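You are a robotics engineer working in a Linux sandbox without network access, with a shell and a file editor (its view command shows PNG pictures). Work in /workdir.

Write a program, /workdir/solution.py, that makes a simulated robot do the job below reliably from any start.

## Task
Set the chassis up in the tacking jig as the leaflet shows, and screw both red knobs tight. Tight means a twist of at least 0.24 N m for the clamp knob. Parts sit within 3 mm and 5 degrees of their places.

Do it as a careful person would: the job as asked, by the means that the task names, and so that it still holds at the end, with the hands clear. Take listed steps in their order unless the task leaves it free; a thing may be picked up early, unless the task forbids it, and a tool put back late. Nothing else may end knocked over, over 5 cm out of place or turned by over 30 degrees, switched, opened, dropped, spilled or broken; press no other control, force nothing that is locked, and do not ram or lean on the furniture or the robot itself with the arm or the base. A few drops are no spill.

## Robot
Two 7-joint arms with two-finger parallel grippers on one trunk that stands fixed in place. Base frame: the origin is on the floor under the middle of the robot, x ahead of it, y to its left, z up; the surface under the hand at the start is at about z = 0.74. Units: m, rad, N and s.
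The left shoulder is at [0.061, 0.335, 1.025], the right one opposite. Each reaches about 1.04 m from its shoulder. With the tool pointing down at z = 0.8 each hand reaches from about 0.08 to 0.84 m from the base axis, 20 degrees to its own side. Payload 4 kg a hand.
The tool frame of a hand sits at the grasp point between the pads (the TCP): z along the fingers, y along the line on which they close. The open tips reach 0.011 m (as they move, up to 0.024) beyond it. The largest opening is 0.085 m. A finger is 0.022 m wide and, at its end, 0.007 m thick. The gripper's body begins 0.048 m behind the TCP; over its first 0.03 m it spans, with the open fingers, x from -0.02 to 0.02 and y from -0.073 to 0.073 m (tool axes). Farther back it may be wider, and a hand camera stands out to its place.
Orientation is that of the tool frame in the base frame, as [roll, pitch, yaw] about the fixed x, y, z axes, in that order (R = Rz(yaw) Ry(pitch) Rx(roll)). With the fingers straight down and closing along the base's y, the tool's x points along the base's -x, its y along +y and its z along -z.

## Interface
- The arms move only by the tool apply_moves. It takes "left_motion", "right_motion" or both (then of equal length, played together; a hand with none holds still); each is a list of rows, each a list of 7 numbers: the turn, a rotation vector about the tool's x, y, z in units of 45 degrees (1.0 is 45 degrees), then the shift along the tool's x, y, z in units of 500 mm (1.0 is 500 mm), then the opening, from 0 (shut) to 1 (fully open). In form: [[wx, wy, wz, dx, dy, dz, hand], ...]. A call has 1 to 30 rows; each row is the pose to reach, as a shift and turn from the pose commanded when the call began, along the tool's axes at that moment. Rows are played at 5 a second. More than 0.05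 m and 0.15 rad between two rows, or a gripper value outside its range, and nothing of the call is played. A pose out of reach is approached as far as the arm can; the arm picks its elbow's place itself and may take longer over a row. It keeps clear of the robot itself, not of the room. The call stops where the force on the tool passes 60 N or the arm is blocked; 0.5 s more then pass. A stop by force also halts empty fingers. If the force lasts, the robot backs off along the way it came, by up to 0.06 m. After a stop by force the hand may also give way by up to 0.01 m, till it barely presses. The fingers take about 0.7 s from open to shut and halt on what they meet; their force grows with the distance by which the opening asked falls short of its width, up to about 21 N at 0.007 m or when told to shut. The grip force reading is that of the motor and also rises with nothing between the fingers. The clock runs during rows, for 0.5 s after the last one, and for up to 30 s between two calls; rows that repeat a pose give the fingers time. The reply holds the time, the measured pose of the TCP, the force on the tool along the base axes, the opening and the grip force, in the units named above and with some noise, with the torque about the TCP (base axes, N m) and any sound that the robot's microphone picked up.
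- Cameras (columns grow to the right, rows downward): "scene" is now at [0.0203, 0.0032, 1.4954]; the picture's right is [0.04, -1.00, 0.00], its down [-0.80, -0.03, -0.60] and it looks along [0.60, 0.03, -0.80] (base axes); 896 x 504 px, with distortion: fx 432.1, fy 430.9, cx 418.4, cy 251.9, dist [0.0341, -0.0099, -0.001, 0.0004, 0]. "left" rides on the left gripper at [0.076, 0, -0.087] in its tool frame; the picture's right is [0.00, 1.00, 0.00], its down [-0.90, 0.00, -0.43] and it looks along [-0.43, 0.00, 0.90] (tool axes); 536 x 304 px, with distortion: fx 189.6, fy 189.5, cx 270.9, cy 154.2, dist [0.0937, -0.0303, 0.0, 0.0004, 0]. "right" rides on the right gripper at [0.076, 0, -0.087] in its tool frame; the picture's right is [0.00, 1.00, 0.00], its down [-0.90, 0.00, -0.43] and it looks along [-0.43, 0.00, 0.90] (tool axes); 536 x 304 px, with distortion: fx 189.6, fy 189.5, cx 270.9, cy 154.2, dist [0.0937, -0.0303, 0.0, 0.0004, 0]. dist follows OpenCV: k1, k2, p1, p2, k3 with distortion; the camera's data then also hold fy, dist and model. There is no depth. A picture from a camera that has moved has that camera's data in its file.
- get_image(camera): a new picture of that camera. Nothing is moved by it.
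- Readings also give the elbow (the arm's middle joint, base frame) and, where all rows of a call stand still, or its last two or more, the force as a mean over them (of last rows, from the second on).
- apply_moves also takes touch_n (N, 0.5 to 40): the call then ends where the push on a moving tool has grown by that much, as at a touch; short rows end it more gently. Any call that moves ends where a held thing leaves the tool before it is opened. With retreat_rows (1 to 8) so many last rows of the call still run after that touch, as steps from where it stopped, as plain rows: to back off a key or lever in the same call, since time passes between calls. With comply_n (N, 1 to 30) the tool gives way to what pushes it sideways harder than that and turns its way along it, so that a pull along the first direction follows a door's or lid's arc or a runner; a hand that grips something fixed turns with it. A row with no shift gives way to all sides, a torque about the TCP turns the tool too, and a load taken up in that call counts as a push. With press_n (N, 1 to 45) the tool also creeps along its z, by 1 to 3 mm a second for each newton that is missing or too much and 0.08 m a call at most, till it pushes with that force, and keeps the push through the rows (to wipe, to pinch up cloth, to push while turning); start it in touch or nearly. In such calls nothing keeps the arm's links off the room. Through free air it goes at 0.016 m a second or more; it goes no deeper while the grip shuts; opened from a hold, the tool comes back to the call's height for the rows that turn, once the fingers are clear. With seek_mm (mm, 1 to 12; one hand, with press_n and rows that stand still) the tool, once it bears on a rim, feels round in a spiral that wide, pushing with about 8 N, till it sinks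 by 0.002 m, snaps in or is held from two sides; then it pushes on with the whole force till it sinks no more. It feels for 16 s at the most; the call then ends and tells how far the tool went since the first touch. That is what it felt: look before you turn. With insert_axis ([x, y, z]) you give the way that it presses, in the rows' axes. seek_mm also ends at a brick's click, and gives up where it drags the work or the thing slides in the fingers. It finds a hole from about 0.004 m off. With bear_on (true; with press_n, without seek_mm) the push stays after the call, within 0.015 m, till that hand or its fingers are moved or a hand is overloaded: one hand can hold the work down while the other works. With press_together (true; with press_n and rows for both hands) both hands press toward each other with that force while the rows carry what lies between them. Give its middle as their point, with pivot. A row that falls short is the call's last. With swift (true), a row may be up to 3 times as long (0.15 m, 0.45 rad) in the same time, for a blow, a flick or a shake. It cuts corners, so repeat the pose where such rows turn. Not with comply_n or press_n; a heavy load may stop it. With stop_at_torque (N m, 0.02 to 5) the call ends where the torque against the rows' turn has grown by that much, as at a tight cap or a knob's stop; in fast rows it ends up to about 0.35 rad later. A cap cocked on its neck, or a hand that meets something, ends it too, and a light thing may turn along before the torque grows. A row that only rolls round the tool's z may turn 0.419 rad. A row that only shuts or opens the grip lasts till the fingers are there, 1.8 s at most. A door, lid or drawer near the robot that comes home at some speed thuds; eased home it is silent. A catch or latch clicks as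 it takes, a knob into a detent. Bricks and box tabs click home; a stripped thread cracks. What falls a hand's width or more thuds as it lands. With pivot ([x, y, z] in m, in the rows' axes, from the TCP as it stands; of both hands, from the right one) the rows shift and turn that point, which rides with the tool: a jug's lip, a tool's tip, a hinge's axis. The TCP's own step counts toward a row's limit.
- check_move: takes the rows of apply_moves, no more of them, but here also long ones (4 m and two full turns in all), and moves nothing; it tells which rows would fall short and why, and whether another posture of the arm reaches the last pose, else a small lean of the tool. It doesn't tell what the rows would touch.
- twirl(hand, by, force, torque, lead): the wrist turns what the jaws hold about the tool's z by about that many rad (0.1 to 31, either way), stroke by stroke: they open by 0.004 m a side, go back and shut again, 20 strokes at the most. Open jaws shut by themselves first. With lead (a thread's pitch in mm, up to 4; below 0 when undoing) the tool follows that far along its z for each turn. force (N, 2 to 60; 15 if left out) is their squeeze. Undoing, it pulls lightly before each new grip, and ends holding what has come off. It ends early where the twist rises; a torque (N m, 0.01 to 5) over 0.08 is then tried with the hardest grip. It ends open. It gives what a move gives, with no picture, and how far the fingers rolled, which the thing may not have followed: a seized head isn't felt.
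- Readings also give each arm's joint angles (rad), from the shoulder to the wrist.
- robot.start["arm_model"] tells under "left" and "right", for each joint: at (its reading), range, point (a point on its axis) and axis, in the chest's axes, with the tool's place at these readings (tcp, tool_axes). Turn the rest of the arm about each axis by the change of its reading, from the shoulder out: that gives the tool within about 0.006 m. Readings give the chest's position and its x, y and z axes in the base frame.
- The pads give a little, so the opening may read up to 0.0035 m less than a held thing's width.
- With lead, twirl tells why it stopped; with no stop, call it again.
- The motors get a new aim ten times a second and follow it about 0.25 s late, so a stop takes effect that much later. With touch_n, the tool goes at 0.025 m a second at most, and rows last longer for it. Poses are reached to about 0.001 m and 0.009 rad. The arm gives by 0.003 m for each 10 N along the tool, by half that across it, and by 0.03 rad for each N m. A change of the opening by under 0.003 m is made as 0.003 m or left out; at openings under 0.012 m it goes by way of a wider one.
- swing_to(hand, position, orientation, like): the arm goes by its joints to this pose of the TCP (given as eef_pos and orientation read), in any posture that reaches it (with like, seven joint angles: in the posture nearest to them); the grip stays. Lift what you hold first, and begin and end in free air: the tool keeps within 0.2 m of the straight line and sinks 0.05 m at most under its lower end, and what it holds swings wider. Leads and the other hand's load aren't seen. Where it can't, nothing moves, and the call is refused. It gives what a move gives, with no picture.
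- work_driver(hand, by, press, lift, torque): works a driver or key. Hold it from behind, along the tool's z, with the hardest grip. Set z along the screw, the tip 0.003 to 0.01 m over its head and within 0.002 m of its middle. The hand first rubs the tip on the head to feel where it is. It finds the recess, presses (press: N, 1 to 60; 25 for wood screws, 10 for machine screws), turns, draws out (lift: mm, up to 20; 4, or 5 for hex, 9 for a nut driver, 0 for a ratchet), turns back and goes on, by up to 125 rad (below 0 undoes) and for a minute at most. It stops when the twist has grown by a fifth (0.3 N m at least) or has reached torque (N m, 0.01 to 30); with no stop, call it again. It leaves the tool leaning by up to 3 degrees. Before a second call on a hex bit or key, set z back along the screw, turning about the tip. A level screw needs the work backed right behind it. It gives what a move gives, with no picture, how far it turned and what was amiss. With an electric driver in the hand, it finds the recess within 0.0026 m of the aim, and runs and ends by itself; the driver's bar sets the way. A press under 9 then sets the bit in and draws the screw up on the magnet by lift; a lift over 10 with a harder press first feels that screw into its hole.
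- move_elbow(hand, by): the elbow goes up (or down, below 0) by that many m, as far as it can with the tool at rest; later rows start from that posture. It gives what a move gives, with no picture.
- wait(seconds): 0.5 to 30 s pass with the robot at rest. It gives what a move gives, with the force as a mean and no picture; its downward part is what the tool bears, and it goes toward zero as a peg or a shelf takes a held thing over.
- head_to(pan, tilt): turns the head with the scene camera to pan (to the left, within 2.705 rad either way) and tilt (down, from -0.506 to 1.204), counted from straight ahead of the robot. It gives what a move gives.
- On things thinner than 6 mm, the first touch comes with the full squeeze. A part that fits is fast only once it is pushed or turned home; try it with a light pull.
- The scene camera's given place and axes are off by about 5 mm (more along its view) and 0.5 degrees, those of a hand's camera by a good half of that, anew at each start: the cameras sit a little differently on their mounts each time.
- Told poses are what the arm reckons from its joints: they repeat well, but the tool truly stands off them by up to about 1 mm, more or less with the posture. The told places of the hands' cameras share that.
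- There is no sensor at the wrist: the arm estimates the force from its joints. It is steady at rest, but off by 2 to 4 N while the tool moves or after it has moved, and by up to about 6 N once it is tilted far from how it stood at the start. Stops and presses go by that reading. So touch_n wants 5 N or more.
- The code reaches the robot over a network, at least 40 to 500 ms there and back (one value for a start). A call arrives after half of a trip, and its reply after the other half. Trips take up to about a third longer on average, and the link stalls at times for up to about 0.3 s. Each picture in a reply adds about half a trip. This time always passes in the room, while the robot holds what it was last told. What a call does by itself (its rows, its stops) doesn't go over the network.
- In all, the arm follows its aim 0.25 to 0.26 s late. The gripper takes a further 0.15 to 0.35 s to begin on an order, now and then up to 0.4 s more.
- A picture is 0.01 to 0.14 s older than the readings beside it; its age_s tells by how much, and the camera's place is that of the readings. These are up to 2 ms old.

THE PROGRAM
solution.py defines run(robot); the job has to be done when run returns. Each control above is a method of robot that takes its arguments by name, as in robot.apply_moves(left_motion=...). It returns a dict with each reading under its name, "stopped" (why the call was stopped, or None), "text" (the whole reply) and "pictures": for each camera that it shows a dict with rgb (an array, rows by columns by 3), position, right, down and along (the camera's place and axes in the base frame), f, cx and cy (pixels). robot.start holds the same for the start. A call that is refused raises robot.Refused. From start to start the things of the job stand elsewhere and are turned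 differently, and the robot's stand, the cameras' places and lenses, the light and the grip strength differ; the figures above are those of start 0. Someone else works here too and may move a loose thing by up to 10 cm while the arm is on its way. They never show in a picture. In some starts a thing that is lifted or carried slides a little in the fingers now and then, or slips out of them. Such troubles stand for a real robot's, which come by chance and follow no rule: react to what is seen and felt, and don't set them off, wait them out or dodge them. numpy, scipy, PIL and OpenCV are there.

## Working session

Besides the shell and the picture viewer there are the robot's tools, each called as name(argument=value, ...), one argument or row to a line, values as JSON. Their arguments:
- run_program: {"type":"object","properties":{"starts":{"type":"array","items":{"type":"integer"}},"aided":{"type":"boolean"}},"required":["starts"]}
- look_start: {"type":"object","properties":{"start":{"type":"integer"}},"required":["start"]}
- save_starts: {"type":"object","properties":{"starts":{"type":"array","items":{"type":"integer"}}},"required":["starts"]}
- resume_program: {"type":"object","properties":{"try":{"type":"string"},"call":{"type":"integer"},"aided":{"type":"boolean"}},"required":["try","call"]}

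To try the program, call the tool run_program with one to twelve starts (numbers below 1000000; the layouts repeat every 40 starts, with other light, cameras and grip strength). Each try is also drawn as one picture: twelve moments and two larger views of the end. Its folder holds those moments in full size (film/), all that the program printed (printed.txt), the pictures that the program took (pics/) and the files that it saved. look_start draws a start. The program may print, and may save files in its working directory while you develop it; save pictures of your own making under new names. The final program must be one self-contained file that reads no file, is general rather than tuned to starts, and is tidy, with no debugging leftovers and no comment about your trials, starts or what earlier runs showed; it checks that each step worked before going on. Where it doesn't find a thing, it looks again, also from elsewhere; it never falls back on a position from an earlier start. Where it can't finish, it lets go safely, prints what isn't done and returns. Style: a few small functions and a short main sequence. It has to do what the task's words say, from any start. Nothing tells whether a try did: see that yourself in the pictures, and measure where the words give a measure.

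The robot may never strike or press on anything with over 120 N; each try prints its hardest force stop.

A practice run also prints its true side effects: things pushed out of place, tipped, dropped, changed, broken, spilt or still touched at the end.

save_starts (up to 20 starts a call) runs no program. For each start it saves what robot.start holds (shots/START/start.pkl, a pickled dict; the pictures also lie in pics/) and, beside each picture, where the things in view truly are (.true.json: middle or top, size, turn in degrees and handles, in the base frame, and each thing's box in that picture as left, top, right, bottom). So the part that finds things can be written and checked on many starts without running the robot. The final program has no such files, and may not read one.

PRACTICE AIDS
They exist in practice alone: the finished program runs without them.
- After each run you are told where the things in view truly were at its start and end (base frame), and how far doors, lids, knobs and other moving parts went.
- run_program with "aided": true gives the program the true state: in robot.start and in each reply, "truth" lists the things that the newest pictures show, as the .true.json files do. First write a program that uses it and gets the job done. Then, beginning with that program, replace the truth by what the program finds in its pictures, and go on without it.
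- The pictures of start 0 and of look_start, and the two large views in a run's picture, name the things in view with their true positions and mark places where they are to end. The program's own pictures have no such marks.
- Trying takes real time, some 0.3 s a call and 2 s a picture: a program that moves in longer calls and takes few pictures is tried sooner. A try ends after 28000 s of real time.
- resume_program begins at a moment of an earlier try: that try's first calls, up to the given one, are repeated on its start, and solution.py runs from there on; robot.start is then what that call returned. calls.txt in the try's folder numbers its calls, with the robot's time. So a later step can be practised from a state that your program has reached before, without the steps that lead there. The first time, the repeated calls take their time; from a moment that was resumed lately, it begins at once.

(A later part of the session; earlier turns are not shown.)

```bash
cd /workdir/dev; cat p6_move.py p7_survey.py
```

```text
# ---------------------------------------------------------------- getting about

class Cell:
    """The robot and what it knows of the bench."""

    def __init__(self, robot):
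        self.robot, self.arms = robot, [Arm(robot, 'left'), Arm(robot, 'right')]
        self.things, self.jig, self.empty_spots = [], None, []
        self.sweeps, self.rack_pulled = 0, False

    def besides(self, part):
        return [thing for thing in self.things if thing is not part]

    def every(self, *kinds):
        return [thing for thing in self.things if thing.kind in kinds]

    def loose(self, *kinds):
        return [thing for thing in self.every(*kinds or GRIPS) if not thing.placed]


def bulk(arm):
    """Points on the hand and its load, in the tool frame."""
    clouds = [shape.cloud for gap in {arm.gap, max(arm.gap, arm.opening)} for shape in gripper(round(gap / MM))]
    return np.vstack(clouds + ([apply(arm.hold, SHAPES[arm.load.kind].cloud)] if arm.load else []))


def route(cell, arm, T):
    """Rows that go up, across and down to T, no higher than the things on the bench require."""
    heights, cloud = widened(height_map(cell.besides(arm.load)), 0.011), bulk(arm)
    far = np.linalg.norm((T - arm.aim)[:2, 3]) > 0.15
    if far:
        heights = np.maximum(heights, TABLE + 0.065)
    for z in np.arange(max(arm.aim[2, 3], T[2, 3]), 1.2, 0.012):
        A, B = (arm.drawn_in(shifted(P, Z * (z - P[2, 3]))) for P in (arm.aim, T))
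        out = ((A + B)[:3, 3] / 2 - arm.shoulder) * (1, 1, 0)
        ways = [arm.between(A, B)]
        for P in (A, B):
            via = pose(arm.shoulder * (1, 1, 0) + 0.52 * unit(out) + z * Z, tool_axes(heading_and_lean(P[:3, :3])[0]))
            ways.append(arm.between(A, via) + arm.between(via, B))
        lead = min(0.13, arm.elbow_lead(A), arm.elbow_lead(B)) - 0.015
        for way in ways[:1 if np.linalg.norm(A - B) < 0.2 and z < 1.0 else 3]:
            poses = np.array([A] + way)
            if (arm.reaches(poses[1:], 12 * DEG).all() and arm.elbow_lead(poses).min() > lead and
                    above(heights, poses, cloud, 0.012).all()):
                return arm.between(arm.aim, A, 0.025) + [A] + way + [B] + arm.between(B, T, 0.025)
    raise Trouble('no free way for the arm')


def travel(cell, arm, T):
    for other in cell.arms:
        if other is not arm and not other.parked:
            park(cell, other)
    arm.parked = False
    drive(arm, route(cell, arm, T))


def drive(arm, path):
    """Plays a path, lets the arm settle, and makes sure that it has arrived."""
    def miss():
        return np.linalg.norm((arm.T - path[-1])[:3, 3])

    stopped = arm.play(path + path[-1:] * 2)
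    if not stopped and miss() > 0.002:
        log('redrive', arm.side, (arm.T - path[-1])[:3, 3] * 1000, arm.joints)  #DBG
        stopped = arm.move(path[-1], 0.01)
    if stopped or miss() > 0.006:
        log('drive', arm.side, arm.T[:3, 3] * 1000, path[-1][:3, 3] * 1000, arm.joints, stopped, said(arm))  #DBG
        raise Trouble(f'the {arm.side} arm did not get through: {stopped or "out of reach"}')


def park(cell, arm):
    """Takes an arm to the side, and back into an easy posture if it has drifted out of it."""
    stopped = arm.play(route(cell, arm, arm.home))
    if stopped:
        raise Trouble(f'the {arm.side} arm did not get to the side: {stopped}')
    if abs(arm.joints - EASY_POSTURE).max() > 0.7:
        log('swing', arm.side, arm.joints)  #DBG
        arm.swing_home()
    arm.parked = True


def facing_axes(arm, point):
    """Tool axes with which the arm looks at a point with ease."""
    out = (point - arm.shoulder) * (1, 1, 0)
    lean = np.clip((np.linalg.norm(out) - 0.62) / WRIST_TO_TCP, 0.2, 0.8)
    return tool_axes(np.arctan2(out[1], out[0]), lean * np.cross(unit(out), Z))


def nearer_arm(cell, point):
    return min(cell.arms, key=lambda arm: np.linalg.norm(point - arm.shoulder))


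def close_views(cell, arm, point, R, distance=0.075):
    """Two views of a point with the tool axes R: one from aside, and then one along the fingers."""
    heights, cloud, views = widened(height_map(cell.besides(arm.load)), 0.008), bulk(arm), []
    for offsets in ([(-0.04, 0.055, -0.02), (-0.04, -0.055, -0.02), (0, 0.055, -0.03), (0, -0.055, -0.03)], [(0, 0, 0)]):
        options = [arm.drawn_in(pose(point + R @ (offset - Z * (distance + more)) + Z * more, R))
                   for more in np.arange(0, 0.16, 0.01) for offset in offsets]
        T = next((T for T in options if arm.reaches(T, 8 * DEG) and above(heights, T, cloud, 0.008)), None)
        if T is not None:
            travel(cell, arm, T)
            views.append(arm.look())
    return views


# ---------------------------------------------------------------- surveying

IN_RACK = [('wall', flat(-0.02, 0.057, 0.008)), ('wall', flat(-0.02, 0.019, 0.008)), ('divider', flat(-0.02, -0.019, 0.008)),
           ('divider', flat(-0.02, -0.057, 0.008)), ('spine', flat(0.064, 0, 0.008, np.pi / 2))]
ON_BLOCK = np.array([(0.026, -0.025, 0), (0.078, -0.025, 0)])


def find_jig(cell):
    """Finds the jig in the first pictures, and sets each hand's camera right by it."""
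    pictures = cell.robot.start['pictures']
    views = [View(pictures['scene'])] + [View(pictures[arm.side], tool=arm.T) for arm in cell.arms]
    for arm in cell.arms:
        park(cell, arm)
    views.append(View(cell.robot.get_image(camera='scene')['pictures']['scene']))
    rough = search_bench(SHAPES['jig'].marks, views, TABLE + 0.02, range(-120, -59, 2))[1]
    found = []
    for arm in cell.arms:
        views = []
        for heading, ahead, aside in ((95, 15, 0), (50, 20, 20), (-10, 20, 0), (-60, 10, -15), (-115, 20, 0)):
            out = unit((rough[:3, 3] - arm.shoulder) * (1, 1, 0))
            R = tool_axes(arm.sign * heading * DEG, (ahead * np.cross(out, Z) + aside * arm.sign * out) * DEG)
            T = pose(rough[:3, 3] - 0.17 * R[:, 2], R)
            travel(cell, arm, arm.drawn_in(shifted(T, Z * max(0.91 - T[2, 3], 0))))
            views.append(arm.look())
        T, share = calibrate(views, search_bench(SHAPES['jig'].marks, views, TABLE + 0.02, range(-120, -59, 2))[1])
        log('cal', arm.side, T[:3, 3] * 1000, yaw_of(T) / DEG, share, arm.mount * 1000)  #DBG
        if share < 0.6:
            raise Trouble('the jig was not found')
        found.append(T)
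    cell.jig = flat(*(found[0] + found[1])[:3, 3] / 2, yaw_of(found[0] + found[1]))
    cell.things.append(Thing('jig', cell.jig))


def sweep(cell):
    """Views of the whole bench from both hands, high enough to clear anything on it, and each time from other places."""
    views, rows = [], ((-0.22, 12), (-0.09, 18), (0.03, 25), (0.14, 38))
    shift = np.array([(0, 0, 0), (0.06, -0.05, 0), (-0.06, -0.02, 0)][cell.sweeps % 3])
    cell.sweeps += 1
    for arm, columns in zip(cell.arms, ((-0.08, -0.32), (0.18, 0.42))):
        arm.opening = WIDE
        for right, order in zip(columns, (1, -1)):
            for ahead, lean in rows[::order]:
                T = pose(apply(cell.jig, shift + (right, ahead, 0.17)), tool_axes(0, -Y * lean * DEG))
                travel(cell, arm, arm.drawn_in(T))
                views.append(arm.look())
    return views


def find_large(cell, kind, views, yaws, allowed, extra=()):
    if cell.every(kind):
        return
    score, T = search_bench(np.vstack([SHAPES[kind].marks, *extra]), views, TABLE, yaws, allowed)
    if kind in ('rack', 'block', 'channel'):
        T = fit_pose(kind, T, best_views(views, T[:3, 3], 5), (4, 4, 0, 0, 0, 2))[0]
    log('large', kind, round(score, 2), T[:2, 3], round(yaw_of(T) / DEG))  #DBG
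    if score > (0.15 if kind in ('leaflet', 'bin') else 0.33):
        cell.things.append(Thing(kind, T))


def find_plates(cell, rack, views):
    for kind in PLATES:
        cell.things = [thing for thing in cell.things if thing not in cell.loose(kind)]
        slots = [rack @ T for name, T in IN_RACK if name == kind]
        fits = sorted((fit_pose(kind, T, views, (2, 2, 0, 0, 0, 1), (3, 2, 2)) for T in slots), key=lambda f: -f[1])
        log('plate', kind, [round(float(f[1]), 2) for f in fits])  #DBG
        cell.things += [Thing(kind, T) for T, share in fits[:len(slots) - len(cell.every(kind))] if share > 0.35]


def credible(cell, kind, finds, heights):
    """The distinct parts among (likeness, pose) finds, as (trust, likeness, part), the most trusted first.

    Few parts lie on their side, none is buried in another thing, and a hand may have found nothing there before.
    """
    rated, kept = [], cell.every(kind)
    for score, T in finds:
        part = Thing(kind, T)
        missed = any(np.linalg.norm(part.middle - spot) < 0.01 for spot in cell.empty_spots)
        if score > 0.3 and np.mean(part.cloud[:, 2] > height_at(heights, part.cloud) - MM) > 0.4:
            rated.append((score - 0.1 * (abs(T[2, 2]) < 0.5) - 0.2 * missed, score, part))
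    for trust, score, part in sorted(rated, key=lambda find: -find[0]):
        if all(np.linalg.norm(part.middle - other.middle) > 0.015 for other in kept):
            kept.append(part)
            yield trust, score, part


def find_small(cell, kind, views, spots):
    """Adds the missing parts of a kind from among the spots; looks closely where the views leave doubt."""
    heights, missing = height_map(cell.things), 2 - len(cell.every(kind))
    found = list(credible(cell, kind, [recognise(kind, spot, views, cell.things, heights) for spot in spots], heights))
    log('small', kind, *[f'{s:.2f} {p.middle} {tilt_of(p.T) / DEG:.0f};' for s, _, p in found[:3]])  #DBG
    trusts = [trust for trust, _, _ in found] + [0] * 3
    if trusts[missing - 1] < max(0.6, trusts[missing] + 0.12):
        finds = []
        for trust, score, part in found[:missing + 2]:
            if trust < 0.7:
                arm = nearer_arm(cell, part.middle)
                close = close_views(cell, arm, part.middle, facing_axes(arm, part.middle), 0.11)
                score, part.T = recognise(kind, part.middle[:2], close, cell.things, heights)
            finds.append((score, part.T))
        found = list(credible(cell, kind, finds, heights))
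        log('  close', kind, *[f'{s:.2f} {p.middle} {tilt_of(p.T) / DEG:.0f};' for s, _, p in found])  #DBG
    cell.things += [part for _, score, part in found if score > 0.42][:missing]


def find_missing(cell, views):
    """Adds what the views show of the things that are not yet known."""
    right, ahead, _ = np.moveaxis(apply(inverse(cell.jig), level(TABLE)), -1, 0)
    bench = (abs(right - 0.03) < 0.62) & (-0.37 < ahead) & (ahead < 0.41)

    def bare(things, margin):
        return bench & (height_at(widened(height_map(things), margin), BENCH) < TABLE + MM)

    blue = cv2.GaussianBlur(colour_maps(views, TABLE + 0.04)['blue'], (0, 0), 12)
    plates = [carried(T, SHAPES[kind].marks[::3]) for kind, T in IN_RACK if not cell.every(kind)]
    find_large(cell, 'leaflet', views, range(-110, -69, 2), bench & (0.12 < ahead) & (ahead < 0.3))
    find_large(cell, 'bin', views, range(-120, -59, 3), bench * ramp(blue, 0.2, 0.8))
    find_large(cell, 'rack', views, range(0, 360, 3), bare(cell.things, 0.03), plates)
    find_large(cell, 'block', views, range(0, 360, 3), bare(cell.things, 0.03))
    find_large(cell, 'channel', views, range(0, 180, 3), bare(cell.things, 0.03))
    for rack in cell.every('rack'):
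        find_plates(cell, rack.T, best_views(views, rack.middle, 4))
    screens = cell.every('leaflet', 'bin')
    maps = [colour_maps(views, TABLE + z, screens) for z in (0.01, 0.028, 0.05)]
    for kind in MATERIAL:
        if len(cell.every(kind)) < 2:
            spots = likely_spots(kind, maps, bare(screens, 0.006), 10 if MATERIAL[kind] == 'steel' else 5)
            spots += [spot for block in cell.every('block') if kind == 'washer' for spot in apply(block.T, ON_BLOCK)[:, :2]]
            find_small(cell, kind, views, spots)


def survey(cell):
    """Looks over the bench and finds anew everything that is not yet in its place."""
    views = sweep(cell)
    cell.things = [thing for thing in cell.things if thing.placed or thing.kind == 'jig']
    find_missing(cell, views)
    if len(cell.every(*GRIPS)) < sum(len(places) for _, places, _ in STEPS):
        find_missing(cell, views + sweep(cell))
```

```bash
cd /workdir/dev; cat p8_work.py p9_debug.py
```

```text
# ---------------------------------------------------------------- handling parts

def seats(right, ahead, height, yaw=0):
    return [flat(s * right * MM, s * ahead * MM, height * MM, (yaw + 90 - 90 * s) * DEG) for s in ((-1, 1) if right else (1,))]


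# The leaflet's steps: the part, its seats on the jig, and how far above its seat it first meets the others.
STEPS = [('bar', seats(72, 0, -4, 90), 0.004), ('pin', seats(48, 24, -12), 0.012), ('channel', seats(0, 0, 8), 0.024),
         ('boss', seats(48, 24, 10), 0.022), ('wall', seats(72, 0, 10, 90), 0.038), ('divider', seats(24, 0, 10, 90), 0.038),
         ('spine', seats(0, 0, 10), 0.038), ('post', seats(134, 0, -12), 0.012), ('strap', seats(105, 0, 48), 0.032),
         ('washer', seats(104, 0, 58), 0.022), ('knob', seats(104, 0, 62), 0.018)]
TOUCH, PITCH, TORQUE = 7, 1.25, 0.33


def look_again(cell, part, plan):
    """Finds the part closely from where the hand will come down on it."""
    arm, others = plan.arm, cell.besides(part)
    arm.opening = max(plan.opening, 0.04)
    views = close_views(cell, arm, part.middle, plan.pick[:3, :3], 0.075 if part.kind in MATERIAL else 0.11)
    if part.kind in MATERIAL:
        score, T = recognise(part.kind, part.middle[:2], views, others, height_map(others))
    else:
        T, score = fit_pose(part.kind, part.T, views, (3, 3, 0.3, 0, 0, 2), (5, 3, 2, 2), near(others, part.middle, 0.05))
    log('again', part.kind, round(score, 2), (Thing(part.kind, T).middle - part.middle) * 1000, 'tilt', round(tilt_of(T) / DEG), len(views), true(Thing(part.kind, T)))  #DBG
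    views and keep(views[-1], part.kind, T, 'again')  #DBG
    if score < 0.42:
        cell.empty_spots.append(part.middle)
        raise Trouble(f'the {part.kind} is no longer where it was')
    part.T = T


def rise(arm, by, step=0.01):
    drive(arm, arm.between(arm.aim, shifted(arm.aim, Z * by), step))


def take(cell, part, plan):
    """Comes down on the part and closes the fingers on it."""
    arm, width = plan.arm, GRIPS[part.kind][0] * MM
    arm.opening = plan.opening
    depth = part.cloud[:, 2].max() - apply(plan.pick, gripper(round(arm.opening / MM))[0].cloud)[:, 2].min()
    travel(cell, arm, arm.drawn_in(shifted(plan.pick, Z * (depth + 0.008))))
    stopped = arm.move(plan.pick, 0.005, touch_n=TOUCH)
    log('down', (arm.T[:3, 3] - plan.pick[:3, 3]) * 1000, stopped)  #DBG
    if arm.T[2, 3] < plan.pick[2, 3] + 0.002:
        arm.grip(0)
    log('gap', arm.gap, arm.force)  #DBG
    if not max(width - 0.004, 0.001) < arm.gap < width + 0.0025:
        cell.empty_spots.append(part.middle)
        let_go(arm, plan.opening)
        raise Trouble(f'the fingers did not get hold of the {part.kind}')
    hold = inverse(arm.T) @ plan.start
    arm.load, arm.hold = part, shifted(hold, Y * ((inverse(plan.pick) @ plan.start)[1, 3] - hold[1, 3]))


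def let_go(arm, opening):
    arm.load = None
    arm.grip(opening)
    rise(arm, 0.03)


def check_hold(arm, view):
    """Measures how the load sits in the fingers: about as it was gripped, or slid."""
    kind, axes = arm.load.kind, arm.T[:3, :3]

    def best(changes, spread, reaches):
        fits = [fit_pose(kind, arm.T @ change @ arm.hold, [view], spread, reaches, axes=axes) for change in changes]
        return max(fits, key=lambda found: found[1])

    if kind == 'channel':
        firm, share = best([pose(R=turn(droop * DEG * X)) for droop in (0, -1, 1, -2, 2)], (0.7, 0.7, 0.7, 0.7, 0.7, 0.5), (3, 2, 2))
    else:
        firm, share = best([pose(y * MM * Y) for y in (0, -0.7, 0.7)], (0.3, 0.7, 0, 0, 0, 0.5), (3, 2, 2))
    slides = [pose(-drop * MM * axes[2], turn(pitch * DEG * Y)) for drop in (0, 5) for pitch in (0, -7, 7)]
    slid, better = best(slides if share < 0.75 else slides[:1], (3, 0.7, 3, 0.5, 4, 0.7), (8, 6, 4, 3, 2, 2))
    log('hold', round(share, 2), delta(kind, firm, arm.T @ arm.hold, axes), '|', round(better, 2), delta(kind, slid, arm.T @ arm.hold, axes), arm.gap, true(Thing(kind, slid if better > share + 0.2 else firm)), 'SLID' * int(better > share + 0.2))  #DBG
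    arm.hold = inverse(arm.T) @ (slid if better > share + 0.2 else firm)
    keep(view, kind, arm.T @ arm.hold, 'hold')  #DBG


def line_up(cell, arm, target, entry):
    """Brings the load just over its way in; gives the target as this arm sees it there."""
    jig, views = cell.jig, []
    for height in (entry + 0.03, entry + 0.006):
        T = arm.drawn_in(shifted(jig @ inverse(cell.jig) @ target, Z * height) @ inverse(arm.hold))
        drive(arm, arm.between(arm.aim, T, 0.01)) if views else travel(cell, arm, T)
        views.append(arm.look())
        check_hold(arm, views[-1])
        hiding = [thing for thing in cell.things if thing.placed] + [Thing(arm.load.kind, arm.T @ arm.hold)]
        jig, share = fit_pose('jig', cell.jig, views, (2, 2, 0.7, 0.1, 0.1, 0.3), (5, 3, 2, 2), hiding)
        log('jig', round(share, 2), (jig @ inverse(cell.jig) @ target - target)[:3, 3] * 1000, (yaw_of(jig) - yaw_of(cell.jig)) / DEG)  #DBG
    return jig @ inverse(cell.jig) @ target


def lower(arm, target, start):
    """Lowers the load from `start` above the target until it touches; gives how far above the target it then is."""
    T = target @ inverse(arm.hold)
    drive(arm, arm.between(arm.aim, arm.drawn_in(shifted(T, Z * start)), 0.005))
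    stopped = arm.move(shifted(T, -Z * 2.5 * MM), 0.003, touch_n=TOUCH)
    log('lower', (arm.T @ arm.hold - target)[:3, 3] * 1000, turn_of(arm.T[:3, :3] @ T[:3, :3].T) / DEG, arm.force, bool(stopped))  #DBG
    return arm.T[2, 3] - T[2, 3]


def feel_in(arm, target):
    arm.play([arm.aim] * 3, press_n=10, seek_mm=3, insert_axis=(-arm.aim[2, :3]).tolist())
    log('seek', (arm.T @ arm.hold - target)[:3, 3] * 1000, arm.force, arm.reply['stopped'], said(arm))  #DBG
    return (arm.T @ arm.hold - target)[2, 3]


def insert(cell, arm, target, entry):
    """Brings the load to its seat and lowers it home, feeling for the way in where it sticks."""
    kind = arm.load.kind
    home = -4 * MM if kind == 'knob' else min(entry / 2, 4.5 * MM)
    for _ in range(3):
        aim = line_up(cell, arm, target, entry)
        # A bar goes in with its held end first and is then drawn against that end of the pocket.
        draw = aim[:3, 0] * np.sign(inverse(arm.hold)[0, 3]) * (kind == 'bar')
        aim = shifted(aim, -1.5 * MM * draw)
        short = lower(arm, aim, entry + 0.003)
        if short > min(home, 2 * MM):
            short = feel_in(arm, aim)
        if short < home:
            if kind == 'bar':
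                arm.move(shifted(arm.aim, 4.5 * MM * draw + 1.5 * MM * Z * (short < -1.5 * MM)), 0.001, touch_n=10)
                log('draw', (arm.T @ arm.hold - aim)[:3, 3] * 1000, arm.force, bool(arm.reply['stopped']))  #DBG
            return
        rise(arm, entry + 0.01 - short, 0.005)
    raise Trouble(f'the {kind} did not go into its seat')


def set_down(cell, arm, target):
    travel(cell, arm, arm.drawn_in(shifted(target, Z * 0.025) @ inverse(arm.hold)))
    check_hold(arm, arm.look())
    if lower(arm, target, 0.01) > 3 * MM and arm.load.kind in PLATES:
        feel_in(arm, target)


def screw_tight(arm):
    """Turns the knob in the fingers down its stud until the twist has risen to the torque."""
    arm.load = None
    for _ in range(5):
        stopped = arm.call('twirl', arm.aim, hand=arm.side, by=31, lead=PITCH, torque=TORQUE)
        log('twirl', arm.T[:3, 3] * 1000, arm.joints[6], arm.gap, stopped, said(arm))  #DBG
        if stopped and 'torque asked' in stopped:
            return
    raise Trouble('the knob does not get tight')


def check_seat(cell, arm, part):
    """Looks whether a part that has been let go is in its seat; if not, it counts as loose again."""
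    kind, seat = part.kind, part.T
    others = [thing for thing in cell.besides(part) if thing.placed or thing.kind == 'jig']
    enough = 0.62 if kind in PLATES else 0.5
    arm.opening = max(arm.opening, 0.04)
    for axes in (arm.aim[:3, :3], turn(50 * DEG * arm.sign * Z) @ facing_axes(arm, part.middle)):
        views = close_views(cell, arm, part.middle, axes, 0.09)
        firm, share = fit_pose(kind, seat, views, (0.7, 0.7, 0.5, 0.5, 0.5, 0.5), (3, 2, 2), others)
        free, better = fit_pose(kind, seat, views, (3, 3, 3, 4, 4, 4), (6, 4, 3, 2, 2), others)
        log('SEAT', kind, round(share, 2), delta(kind, firm, seat), '|', round(better, 2), delta(kind, free, seat), true(part))  #DBG
        views and keep(views[-1], kind, free, 'seat')  #DBG
        if share > max(enough, better - 0.2) and np.linalg.norm((firm - seat)[:3, 3]) < 3 * MM:
            return
    part.T, part.placed = free, False
    log('UNSEATED', kind)  #DBG
    if better < enough:
        raise Trouble(f'the {kind} is not in its seat')


def transfer(cell, part, plan, target, entry=None):
    """Takes the part to a target on the table or, with an entry height, to its seat in the jig."""
    look_again(cell, part, plan)
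    plan = plan_transfer([plan.arm], part, cell.besides(part), target, entry)
    if plan is None:
        return
    arm, aim = plan.arm, plan.place @ inverse(plan.pick) @ plan.start
    log('PLAN', part.kind, arm.side, round(plan.cost, 2), 'lean', np.arcsin([plan.pick[2, 0], plan.place[2, 0]]) / DEG, 'head', round(yaw_of(plan.pick) / DEG), round(yaw_of(plan.place) / DEG), (inverse(plan.start) @ plan.pick)[:3, 3] * 1000, 'swing', round(np.linalg.norm(turn_of(plan.start[:3, :3].T @ part.T[:3, :3])) / DEG), 'from', part.middle, 'to', target[:3, 3], 'seat' if entry else 'stop', arm.reply['time'])  #DBG
    take(cell, part, plan)
    try:
        rise(arm, 0.02, 0.005)
        insert(cell, arm, aim, entry - release_height(part.kind, entry)) if entry else set_down(cell, arm, aim)
        if entry and part.kind == 'knob':
            screw_tight(arm)
        part.T, part.placed = target, bool(entry)
    except Trouble:
        if arm.load:
            set_down(cell, arm, plan.start)
        raise
    finally:
        let_go(arm, plan.opening)
    if entry:
        check_seat(cell, arm, part)


def pull_rack(cell):
    """Draws the rack a little closer, by one of its middle plates, if the spine plate stands far beyond reach."""
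    if cell.rack_pulled or not cell.every('rack') or not cell.loose('spine'):
        return
    rack, spine = cell.every('rack')[0], cell.loose('spine')[0]
    arm, T = nearer_arm(cell, spine.middle), pose(spine.middle + 0.03 * Z, tool_axes(0))
    beyond = (arm.drawn_in(T) - T)[:3, 3]
    by = unit(beyond) * min(np.linalg.norm(beyond) - 0.005, 0.038)
    handle = min(cell.loose(*PLATES), key=lambda plate: np.linalg.norm(plate.middle - rack.middle))
    plan = np.linalg.norm(beyond) > 0.02 and plan_transfer([arm], handle, cell.besides(handle))
    if plan:
        look_again(cell, handle, plan)
        plan = plan_transfer([arm], handle, cell.besides(handle))
    if plan:
        take(cell, handle, plan)
        cell.rack_pulled, before = True, arm.T
        arm.move(shifted(arm.aim, by), 0.004, touch_n=20)
        log('pull', by * 1000, (arm.T - before)[:3, 3] * 1000, arm.force)  #DBG
        for thing in [rack] + cell.loose(*PLATES):
            thing.T = shifted(thing.T, (arm.T - before)[:3, 3] * (1, 1, 0))
        let_go(arm, plan.opening)


# ---------------------------------------------------------------- choosing the next move

def free_spots(cell, part):
    """Bare places on the table that both arms reach, the handiest first."""
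    bare = height_at(height_map(cell.things), BENCH) < TABLE + MM
    room = cv2.distanceTransform(bare.astype(np.uint8), cv2.DIST_L2, 5) * CELL - SHAPES[part.kind].radius
    cost = np.linalg.norm(BENCH - (0.46, 0), axis=2) + 4 * np.maximum(0.055 - room, 0) + (BENCH[..., 0] < cell.jig[0, 3] - 0.29) + (room < 0.015)
    for _ in range(3):
        spot = BENCH[np.unravel_index(cost.argmin(), cost.shape)]
        cost[np.linalg.norm(BENCH - spot, axis=2) < 0.08] = np.inf
        yield spot


def find_stopover(cell, part, goal=None, entry=None):
    """A plan that brings the part to a free place from which it can go on to the goal: (cost from there, plan, place)."""
    others = cell.besides(part)
    if not plan_transfer(cell.arms, part, others):
        return None
    yaws = np.arange(0, 360 if part.kind in ('strap', 'pin', 'post') else 180, 45) * DEG
    upright = [flat(0, 0, 0, yaw) for yaw in (yaws[:1] if part.kind in ROUND else yaws)]
    lying = [flat(0, 0, 0, yaw) @ pose(R=part.T[:3, :3]) for yaw in yaws if part.kind in ROUND and abs(part.T[2, 2]) < 0.5]
    for rests in (upright, lying):
        for spot in free_spots(cell, part):
            options = []
            for rest in rests:
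                resting = Thing(part.kind, rest)
                stop = shifted(rest, [*(spot - resting.middle[:2]), TABLE - resting.cloud[:, 2].min()])
                first = plan_transfer(cell.arms, part, others, stop)
                second = first and plan_transfer(cell.arms, Thing(part.kind, stop), others, goal, entry)
                if first and (second or rests is lying):
                    onward = second.cost if second else 9
                    options.append((first.cost + onward, (onward, first, stop)))
            if options:
                return min(options, key=lambda option: option[0])[1]


def put_aside(cell, parts):
    """Moves the first of these parts that a hand can get at to a free place."""
    for part in parts:
        stopover = find_stopover(cell, part)
        if stopover:
            return transfer(cell, part, *stopover[1:])
    raise Trouble('a part is out of reach or has too little room around it')


def riders(cell, base):
    """The loose parts that lie on this thing."""
    covered = widened(height_map([base]), 0.005)
    return [part for part in cell.loose() if height_at(covered, part.middle) > TABLE + MM and
            part.cloud[:, 2].min() > base.cloud[:, 2].min()]


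def crowding(cell, part):
    """The loose parts that leave the hand too little room to take this one, the nearest first."""
    others = cell.besides(part)
    close = [other for other in near(cell.loose(*MOVABLE), part.middle, 0.12) if other is not part]
    close.sort(key=lambda other: np.linalg.norm(other.middle - part.middle))
    limit = cost_of(plan_transfer(cell.arms, part, others)) - 2
    for groups in ([[other] for other in close], [close]):
        for group in groups:
            if limit > 0 and cost_of(plan_transfer(cell.arms, part, [thing for thing in others if thing not in group])) < limit:
                return group
    return []


def hemmed_in(cell):
    """The loose parts that will be hard to get at once the parts before them are in the jig."""
    fixed, built = [thing for thing in cell.things if thing not in cell.loose()], []
    for kind, goal, _ in open_seats(cell):
        for part in near(cell.loose(kind), cell.jig[:3, 3], 0.22) if kind in MOVABLE else ():
            if cost_of(plan_transfer(cell.arms, part, fixed + built)) > cost_of(plan_transfer(cell.arms, part, fixed)) + 1.5:
                yield part
        built.append(Thing(kind, goal))


def advance(cell, kind, goal, entry):
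    """Does the next thing that brings a part of this kind to the goal."""
    if not cell.loose(kind):
        raise Trouble(f'no {kind} was found')
    part = min(cell.loose(kind), key=lambda part: np.linalg.norm(part.middle - goal[:3, 3]))
    in_the_way = [other for other in riders(cell, cell.things[0]) + riders(cell, part) if other is not part]
    if in_the_way:
        return put_aside(cell, in_the_way)
    plan = plan_transfer(cell.arms, part, cell.besides(part), goal, entry)
    stopover = kind not in PLATES and cost_of(plan) > 2 and find_stopover(cell, part, goal, entry)
    if stopover and stopover[0] < cost_of(plan) - 1:
        plan, goal, entry = *stopover[1:], None
    in_the_way = cost_of(plan) > 3 and crowding(cell, part)
    if in_the_way or not plan:
        return put_aside(cell, in_the_way)
    transfer(cell, part, plan, goal, entry)


def open_seats(cell):
    """The seats that are still empty, in the leaflet's order."""
    jig = np.eye(4) if cell.jig is None else cell.jig
    return [(kind, jig @ seat, entry) for kind, places, entry in STEPS
            for seat in places[sum(thing.placed for thing in cell.every(kind)):]]


def assemble(cell):
    for part in dict.fromkeys(hemmed_in(cell)):
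        put_aside(cell, riders(cell, part) + [part] + crowding(cell, part))
    for kind, goal, entry in open_seats(cell):
        if kind == 'wall':
            pull_rack(cell)
        left = len(open_seats(cell))
        for _ in range(8):
            advance(cell, kind, goal, entry)
            if len(open_seats(cell)) < left:
                break
        else:
            raise Trouble(f'the {kind} did not get to its seat')


def work(cell):
    """Assembles the parts; after a trouble it looks over the bench again, for as long as that gets it further."""
    to_do = []
    while not to_do or (to_do[-1] and to_do.count(to_do[-1]) < 5):
        try:
            if cell.jig is None:
                find_jig(cell)
            survey(cell)
            assemble(cell)
        except Trouble as trouble:
            print(f'Looking again: {trouble}')
            log('TROUBLE', trouble, cell.arms[0].reply['time'], cell.arms[1].reply['time'])  #DBG
        except Exception:  #DBG
            log('CRASH', traceback.format_exc()); print('CRASH'); break  #DBG
        to_do.append(len(open_seats(cell)))


def run(robot):
    cell = Cell(robot)
    start_log(cell)  #DBG
    for arm in cell.arms:
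        with contextlib.suppress(Trouble):
            arm.swing_home()
    work(cell)
    for arm in cell.arms:
        with contextlib.suppress(Trouble):
            park(cell, arm)
    left = [kind for kind, _, _ in open_seats(cell)]
    print(f'Not in place: {", ".join(left)}' if left else 'The chassis is set up and both knobs are tight.')
    end_log(cell)  #DBG


import pickle, time, os, traceback  #DBG
np.set_printoptions(precision=2, suppress=True, linewidth=200)  #DBG
KEPT, LOOKS, STATE = [], [], {'truth': None, 'calls': 0}  #DBG
def log(*a):  #DBG
    with open('log.txt', 'a') as f: print(f'[{len(LOOKS)}]', *[round(float(x), 4) if isinstance(x, (float, np.floating)) else x for x in a], file=f)  #DBG
def keep(view, kind, T, tag): KEPT.append((getattr(view, 'index', -1), kind, T.copy(), tag))  #DBG
def delta(kind, T, T0, axes=np.eye(3)): return f'{(Thing(kind, T).middle - Thing(kind, T0).middle) @ axes * 1000}{(turn_of(T[:3, :3] @ T0[:3, :3].T) @ axes / DEG).round(1)}'  #DBG
def said(arm): return ' / '.join(l for l in arm.reply['text'].split('\n') if l and not l.startswith(('left_', 'right_', 'time', 'chest', 'head')))[:400]  #DBG
def true(part):  #DBG
    c = [t for t in STATE['truth'] or [] if part.kind in t['name'] and (part.kind != 'pin' or 'locating' in t['name'])]  #DBG
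    if not c: return ''  #DBG
    t = min(c, key=lambda t: np.linalg.norm(t['centre'] - part.middle))  #DBG
    return f"TRUE {((t['centre'] - part.middle) * 1000).round(1)} t{t.get('tilt')}"  #DBG
def start_log(cell):  #DBG
    STATE['t0'] = time.time(); plain = Arm.look; shot = cell.robot.get_image  #DBG
    def get_image(**k):  #DBG
        r = shot(**k); t = r.get('truth'); STATE['truth'] = t['things'] if isinstance(t, dict) else t; return r  #DBG
    cell.robot.get_image = get_image  #DBG
    def look(arm):  #DBG
        v = plain(arm); v.index = len(LOOKS)  #DBG
        LOOKS.append(dict(rgb=v.rgb.astype(np.uint8), told=v.told, focal=v.focal, centre=v.centre, dist=v.dist, mount=arm.mount, tool=v.tool, gap=v.gap, side=arm.side, hold=arm.hold, load=arm.load and arm.load.kind, truth=STATE['truth'], things=[(t.kind, t.T, t.placed) for t in cell.things], reply={k: x for k, x in arm.reply.items() if k.startswith(arm.side) or k == 'time'}))  #DBG
        return v  #DBG
    Arm.look = look  #DBG
def end_log(cell):  #DBG
    pickle.dump((LOOKS, KEPT, cell.jig), open('looks.pkl', 'wb')); log('END', round(time.time() - STATE['t0']), 'cpu', round(time.process_time()))  #DBG
    print('placed', sum(t.placed for t in cell.things), 'jig', cell.jig is not None and cell.jig[:2, 3] * 1000)  #DBG
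```

```bash
cd /workdir; cat dev/lg.sh; cut -c1-230 runs/016_start0/log.txt | sed -n '1,200p' | grep -v '^\[[0-9]*\] \(small\|large\|plate\|  close\)' | sed -n '1,130p'
```

```text
#!/bin/sh
# lg.sh run pattern [before] [after]
grep -v -e ' jig ' -e ' large ' -e ' plate ' /workdir/runs/$1/log.txt | sed -e 's/  */ /g' -e 's/\[ /[/g' -e 's/-0\. /0 /g' -e 's/-0\.\]/0]/g' -e 's/\b0\. /0 /g' -e 's/\b0\.\]/0]/g' -e 's/stopped in row . (.* hand): it sank and bears.*/SANK/' | grep -E -B${3:-0} -A${4:-0} "$2" | cut -c1-${W:-260}
[5] cal left [621.34  50.96 760.01] -89.7642 0.9596 [ 0.13  2.6   4.38  1.   -4.39  3.91]
[10] cal right [620.7   50.74 759.75] -90.0049 0.9701 [ 1.18  1.02  3.17 -7.79 -0.65 -0.22]
[28] again boss 0.8 [-0.32  0.25  0.37] tilt 0 2 TRUE [-0.9 -1.2  0.1] t0
[28] PLAN boss left 0.1 lean [0. 0.] head -30 -45 [-0.    0.   26.15] swing 0 from [0.59 0.04 0.77] to [ 0.49 -0.07  0.74] stop 163.0
[28] down [-0.62 -0.65  0.05] None
[28] gap 0.016 [ 0.1 -0.5  0.9]
[29] hold 0.97 [-0.48  1.54 -0.  ][ 0. -0.  0.] | 0.95 [-1.67  1.48  1.39][ 0.2 -2.   0. ] 0.016 TRUE [-0.1 -1.1  0.1] t0 
[29] lower [ 0.43  0.52 -2.61] [ 0.   -0.   -0.12] [-0.4  0.   1. ] False
[31] again boss 0.76 [-0.73  0.16  0.21] tilt 0 2 TRUE [-0.9 -0.4 -0.1] t0
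[31] PLAN boss left 0.12 lean [0. 0.] head 15 -45 [ 0.    0.   26.15] swing 0 from [0.59 0.1  0.77] to [ 0.39 -0.04  0.74] stop 187.2
[31] down [ 0.62 -0.88 -0.5 ] None
[31] gap 0.0156 [ 0.6 -1.7  1.7]
[32] hold 0.97 [-0.77  1.45 -0.  ][-0. -0. -0.] | 0.93 [-1.95  1.36  1.3 ][-0.  -2.4 -0. ] 0.0156 TRUE [-0.9 -0.4 -0.2] t0 
[32] lower [ 0.49 -0.62 -2.95] [ 0.09 -0.09  0.13] [ 0.2 -1.4  1.6] False
[34] again bar 0.89 [-0.71  0.03 -0.11] tilt 0 2 TRUE [-0.6 -0.4  0.9] t0
[34] PLAN bar right 1.5 lean [-0.  0.] head 3 0 [-36.     0.    30.15] swing 0 from [ 0.48 -0.29  0.75] to [0.62 0.12 0.76] seat 220.8
[34] down [ 0.67  0.36 -0.37] None
[34] gap 0.0 [-0.4 -1.3 -1.1]
[34] TROUBLE the fingers did not get hold of the bar 214.0 230.2
[52] again bar 0.9 [-0.6   0.    0.45] tilt 0 2 TRUE [-0.2 -0.6  0.2] t0
[52] PLAN bar right 1.47 lean [7.5 7.5] head -1 0 [31.22 -0.   30.93] swing 0 from [ 0.52 -0.36  0.75] to [0.62 0.12 0.76] seat 324.6
[52] down [ 0.04 -0.03  0.18] None
[52] gap 0.016 [-1.2 -0.7  0.5]
[53] hold 0.8 [-0.28  0.51 -0.  ][-0.  -0.   0.4] | 0.82 [-0.29  0.51  0.07][-0.  -0.1  0.4] 0.016 TRUE [-0.1 -0.6 -0. ] t0 
[53] jig 0.89 [-0.58 -0.66 -0.45] -0.0851
[54] hold 0.87 [-0.11  0.18  0.  ][ 0.   0.  -0.1] | 0.91 [-0.04  0.18  1.06][ 0.  -0.9 -0.1] 0.016 TRUE [ 0.1 -0.7 -0.8] t0 
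[54] jig 0.83 [-0.64 -0.67 -0.44] -0.0664
[54] lower [-0.49 -0.48  3.56] [ 0.06 -0.11  0.15] [-1.4 -1.8 -2.1] True
[54] seek [-1.64 -0.86  0.03] [-1.7 -3.4 -2.4] stopped in row 3 (right hand): it sank and bears again, or is held from two sides; the commanded pose is now the measured one right joints allow a turn about the tool's z of: [2.094, 
[54] draw [-1.79 -0.51  0.47] [ 5.8 -2.4 -1.6] False
[54] redrive right [-3.   -0.19 -0.1 ] [ 0.52  1.17 -0.73  0.82  0.81  1.28 -1.09]
[56] SEAT bar 0.96 [-0.56 -0.19 -0.59][-0.1  0.1 -0.3] | 0.98 [-0.58 -0.28 -0.7 ][-1.1  0.2 -0.3] TRUE [-0.9 -0.8  0.1] t0
[56] redrive right [-1.86 -0.7  -0.65] [-0.64  1.44 -1.28  1.01  0.88  0.85  0.72]
[58] again bar 0.91 [-1.15 -0.54 -0.08] tilt 0 2 TRUE [-0.1 -0.1 -0.1] t0
[58] PLAN bar right 7.51 lean [37.5 37.5] head 49 0 [-19.    -0.    28.05] swing 45 from [ 0.91 -0.31  0.75] to [0.33 0.23 0.74] stop 379.5
[58] down [ 0.7 -0.8  0.2] None
[58] gap 0.016 [ 0.8 -2.5  1.4]
[58] redrive right [-1.  -0.6 -2. ] [-0.3   1.54 -1.3   0.31  0.76  1.11  1.  ]
[58] redrive right [ 2.36  1.48 -0.25] [ 1.49  0.97  0.06  1.38  0.81  0.9  -2.02]
[59] hold 0.88 [-0.02  0.7   0.  ][-0.  -0.   0.2] | 0.98 [3.07 0.76 3.41][ 0.  -2.4  0.1] 0.016 TRUE [ 3.3 -0.6  0.3] t0 
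[59] lower [0.14 1.02 0.04] [ 0.24 -0.    0.05] [ 0.6 -1.6  1.6] False
[59] redrive right [-0.36 -0.9  -2.7 ] [ 1.49  0.96  0.07  1.39  0.81  0.89 -2.01]
[61] again bar 0.9 [3.12 2.13 0.03] tilt 0 2 TRUE [-0.1 -1.1 -0. ] t0
[61] PLAN bar right 1.39 lean [7.5 7.5] head 0 0 [-27.22   0.    30.93] swing 0 from [0.34 0.24 0.75] to [ 0.62 -0.02  0.76] seat 412.3
[61] down [ 0.69 -0.61 -0.47] None
[61] gap 0.016 [ 0.6 -2.5  0.3]
[61] redrive right [-1.34 -1.46  0.55] [ 0.39  0.89 -0.32  1.29  0.41  0.92 -0.84]
[62] hold 0.76 [0.37 0.61 0.  ][-0.   0.   0.3] | 0.88 [0.5  0.54 1.36][-0.  -1.6  0.5] 0.016 TRUE [-0.7 -1.1 -0.1] t0 
[62] jig 0.9 [-0.68 -0.65 -0.2 ] -0.0759
[63] hold 0.89 [0.02 0.04 0.  ][-0.   0.   0.2] | 0.96 [-0.45  0.04  1.68][-0.  -1.4  0.1] 0.016 TRUE [-1.  -1.1 -0. ] t0 
[63] jig 0.86 [-0.58 -0.68 -0.2 ] -0.0638
[63] lower [ 0.95 -0.41  4.01] [ 0.03 -0.25 -0.02] [ 0.  -2.7 -3.3] True
[63] seek [-1.29 -0.17 -0.7 ] [-0.4 -3.4 -2.8] stopped in row 3 (right hand): it sank and bears again, or is held from two sides; the commanded pose is now the measured one right joints allow a turn about the tool's z of: [3.142, 
[63] draw [-1.98 -0.45 -0.21] [ 5.  -1.2 -3. ] False
[63] redrive right [-3.5   0.19 -0.  ] [ 0.41  0.89 -0.3   1.29  0.39  0.92 -0.82]
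[65] SEAT bar 0.97 [-0.76  0.11 -0.99][-0.1  0.  -0.2] | 0.99 [-1.07  0.1  -1.68][-1.1  0.  -0.2] TRUE [-1.2 -0.8  0.1] t0
[67] again pin 0.62 [-0.74 -0.06  0.2 ] tilt 0 2 TRUE [-0.7 -0.8  0.3] t0
[67] PLAN pin right 0.32 lean [0. 0.] head 0 90 [ 0.    0.   39.15] swing 0 from [ 0.6  -0.29  0.76] to [0.6  0.1  0.75] seat 462.3
[67] down [-0.2  -0.4  -0.67] None
[67] gap 0.016 [-0.5 -1.9  0.4]
[68] hold 0.81 [0.21 0.49 0.  ][-0. -0. -0.] | 0.85 [-0.21  0.47  0.65][ 0.  -1.6  0. ] 0.016 TRUE [ 0.1 -0.7 -0.4] t0 
[68] jig 0.9 [-0.58 -0.04  0.55] -0.1563
[69] hold 0.91 [0.22 0.02 0.  ][ 0. -0. -0.] | 0.91 [-0.57 -0.01  1.  ][ 0.1 -1.   0. ] 0.016 TRUE [ 0.3 -0.9  0.2] t0 
[69] jig 0.87 [-0.65  0.09  0.62] -0.1879
[69] lower [ 0.57 -0.69 -1.18] [-0.06  0.18  0.08] [-1.  -3.9  2.8] False
[71] SEAT pin 0.93 [-0.63 -0.14 -0.64][-0.4 -0.2 -0. ] | 0.93 [-0.75 -0.32 -1.46][-0.6 -0.2  0. ] TRUE [-0.9 -0.8  0.1] t0
[73] again pin 0.65 [-0.5  -0.01  0.1 ] tilt 0 2 TRUE [-0.5 -0.7  0.2] t0
[73] PLAN pin right 0.34 lean [-0.  0.] head 0 90 [-0.    0.   39.15] swing 0 from [ 0.53 -0.39  0.76] to [0.65 0.   0.75] seat 498.2
[73] down [-0.17  0.08  0.18] None
[73] gap 0.016 [-0.8 -1.5  1.3]
[74] hold 0.81 [0.14 0.53 0.  ][ 0. -0. -0.] | 0.86 [-0.65  0.45  0.75][ 0.3 -1.4  0. ] 0.016 TRUE [-0.3 -1.4 -0.7] t0 
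[74] jig 1.0 [-0.54 -0.18  0.11] -0.0698
[75] hold 0.89 [-0.11 -0.02  0.  ][ 0. -0. -0.] | 0.69 [ 1.42 -0.04  0.63][ 0.2  5.1 -0. ] 0.016 TRUE [-0.2 -1.  -0.8] t0 
[75] jig 1.0 [-0.55 -0.29  0.38] -0.083
[75] lower [ 0.32 -0.5  -0.58] [-0.29  0.13  0.09] [-2.8 -3.9  3.1] False
[77] SEAT pin 0.98 [-0.82 -0.38 -0.54][-0.4 -0.1 -0. ] | 0.98 [-0.95 -0.54 -1.16][-0.9  0.1  0. ] TRUE [-1.1 -0.9  0.1] t0
[77] redrive left [-1.73  0.57  1.7 ] [-0.07  0.75 -1.2   1.86  0.78  1.11 -0.48]
[79] again channel 0.96 [-0.3   0.04  0.23] tilt 0 2 TRUE [-0.4 -0.9 -0.2] t0
[79] PLAN channel left 0.1 lean [0. 0.] head -54 -90 [ 0.   49.   39.52] swing 0 from [0.44 0.08 0.76] to [0.62 0.05 0.77] seat 542.6
[79] down [ 0.1   0.66 -0.35] None
[79] gap 0.0021 [-0.2 -0.4 -0.6]
[80] hold 0.9 [0.29 0.08 0.76][-3.2  0.   0.4] | 0.97 [0.41 1.3  1.14][-0.7 -0.1  0.3] 0.0021 TRUE [-1.6 -1.7 -1. ] t1 
[80] jig 1.0 [ 0.11 -0.    0.11] -0.0606
[81] hold 0.88 [-0.02  0.1  -0.28][-0.4  0.1  0.1] | 0.97 [ 0.05  1.45 -0.45][1.3 0.1 0. ] 0.0021 TRUE [-1.4 -1.  -0.6] t2 
[81] jig 1.0 [-0.01 -0.    0.17] -0.0361
[81] lower [-0.24 -0.06  3.18] [-0.08 -0.14  0.21] [ 1.3 -0.6 -1.5] True
[81] seek [-3.19  0.41  3.53] [ 4.1 -1.1  3.5] None left joints allow a turn about the tool's z of: [2.793, -4.712] / the left tool went since the first touch: [-0.0034, 0.0017, -0.0003]
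[81] redrive left [-2.  -0.3 -3.3] [ 0.02  1.07 -1.1   1.36  1.03  1.24  0.39]
[83] SEAT channel 0.92 [-0.79  0.82  0.58][-0.  -0.1 -0.2] | 0.92 [-0.81  0.84  0.63][-0.  -0.1 -0.2] TRUE [-1.  -0.8  0.1] t0
[85] again boss 0.86 [-0.28  0.47  0.58] tilt 0 2 TRUE [-1.1 -1.5 -0. ] t0
[85] PLAN boss left 0.12 lean [-0.  0.] head -45 15 [ 0.    0.   26.15] swing 0 from [ 0.49 -0.07  0.75] to [0.6  0.1  0.77] seat 594.0
[85] down [-0.31 -1.08 -0.28] None
[85] gap 0.016 [1.4 0.2 1.4]
[86] hold 0.97 [ 0.01  1.27 -0.  ][-0. -0. -0.] | 0.94 [ 1.09  1.25 -1.57][-0.  -1.2 -0. ] 0.016 TRUE [-0.6 -0.8  0.1] t0 
[86] jig 0.97 [-0.12  0.04 -0.06] 0.0413
[87] hold 0.88 [-0.07 -0.06 -0.  ][-0. -0. -0.] | 0.8 [ 0.44  0.35 -0.78][ 0.  -0.3  0. ] 0.016 TRUE [-0.3 -1.2 -0.1] t0 
[87] jig 0.94 [ 0.11 -0.07  0.19] 0.0277
[87] lower [-0.5  -0.86 -2.42] [-0.24  0.04 -0.09] [-0.6 -3.6  3.2] False
[89] SEAT boss 0.95 [-0.57  0.74  0.35][-0.4  0.2  0. ] | 0.91 [-0.47  0.74  0.61][-1.3  1.2  0. ] TRUE [-0.9 -0.8  0.1] t0
[91] again boss 0.84 [-0.94  0.19  0.5 ] tilt 0 2 TRUE [-0.6 -1.   0.2] t0
[91] PLAN boss right 0.1 lean [0. 0.] head 45 15 [ 0.    0.   26.15] swing 0 from [ 0.39 -0.04  0.75] to [0.65 0.   0.77] seat 633.5
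[91] down [ 0.08 -0.48 -0.58] None
[91] gap 0.0156 [-1.7 -2.6  0.3]
[92] hold 0.98 [-0.12  0.6  -0.  ][ 0. -0.  0.] | 0.98 [ 0.37  0.6  -0.71][ 0.1 -0.6  0. ] 0.0156 TRUE [-0.1 -0.7 -0.3] t0 
[92] jig 0.89 [-0.5  -0.53  0.11] -0.0141
[93] hold 0.9 [-0.01  0.04 -0.  ][ 0. -0. -0.] | 0.92 [ 0.46  0.07 -0.66][ 0.1 -0.3  0. ] 0.0156 TRUE [-0.4 -0.8 -0.6] t0 
[93] jig 0.87 [-0.85 -0.47 -0.17] -0.0523
[93] lower [ 0.39 -0.27 -2.68] [0.04 0.22 0.32] [-0.9 -1.5 -0.6] False
[95] SEAT boss 0.93 [-0.6   0.54  0.36][-0.3  0.1 -0. ] | 0.9 [-0.55  0.53  0.6 ][-0.9  0.7 -0. ] TRUE [-1.1  0.1  0.1] t0
[97] again wall 1.0 [-0.53  0.21  0.49] tilt 0 2 TRUE [-0.1 -1.  -0.5] t0
[97] PLAN wall left 0.58 lean [4. 4.] head -24 0 [-25.71   0.    43.46] swing 0 from [0.64 0.37 0.77] to [0.62 0.12 0.77] seat 671.8
[97] down [-0.05  0.1   0.45] None
[97] gap 0.0021 [1.4 0.6 2.4]
[98] hold 0.9 [ 0.03  1.09 -0.  ][ 0. -0. -0.] | 0.8 [ 0.09 -1.27 -1.61][-0.2  0.8 -0. ] 0.0021 TRUE [-0.9 -0.8 -0.7] t0 
[98] jig 0.99 [ 0.07  0.13 -0.15] 0.0759
[99] hold 0.87 [-0.02  0.01  0.  ][ 0.  0. -0.] | 0.83 [ 0.    0.01 -0.05][ 0.   0.2 -0. ] 0.0021 TRUE [-0.4 -1.4 -0.5] t0 
[99] jig 0.99 [0.19 0.13 0.16] 0.0954
[99] lower [-1.26 -0.77  3.83] [-0.34 -0.14 -0.21] [ 0.8 -1.1  2.2] True
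[99] seek [-2.71 -2.39  3.4 ] [ 2.5  0.1 -0.2] stopped in row 3 (left hand): it sank and bears again, or is held from two sides; the commanded pose is now the measured one left joints allow a turn about the tool's z of: [4.189, -3
[101] SEAT wall 0.59 [ 0.4  -0.54 -0.08][0.1 0.2 0.2] | 0.81 [ 5.38 -0.2  10.01][ 0.7 -8.8  0.6] TRUE [-2.9 -1.8  8.1] t9
[103] SEAT wall 0.6 [-0.54 -0.19  0.3 ][ 0.  -0.  -0.5] | 0.94 [-0.95 -0.15  2.96][-0.7 -9.2  0.3] TRUE [-2.9 -1.8  8.1] t9
[103] UNSEATED wall
[105] again wall 0.57 [-1.37  0.1   0.17] tilt 9 2 TRUE [-0.5 -1.8  5. ] t9
[105] PLAN wall left 0.8 lean [13.16  4.  ] head 2 0 [25.71  0.   46.46] swing 0 from [0.62 0.12 0.79] to [0.62 0.12 0.77] seat 720.7
[105] down [-0.59 -0.43 -0.12] None
[105] gap 0.0021 [0.3 0.6 2. ]
[106] hold 0.83 [ 0.    0.96 -0.  ][0.  0.  0.2] | 0.88 [ 0.86  0.92 -0.21][0.1 0.1 0.2] 0.0021 TRUE [-0.6 -1.1  5.2] t1 
[106] jig 0.99 [ 0.14  0.2  -0.  ] 0.0831
[107] hold 0.83 [-0.    0.01 -0.  ][0. 0. 0.] | 0.97 [ 0.89  0.04 -0.21][ 0.   0.1 -0.1] 0.0021 TRUE [-0.7 -0.7  4.9] t1 
[107] jig 0.99 [0.08 0.15 0.2 ] 0.0979
```

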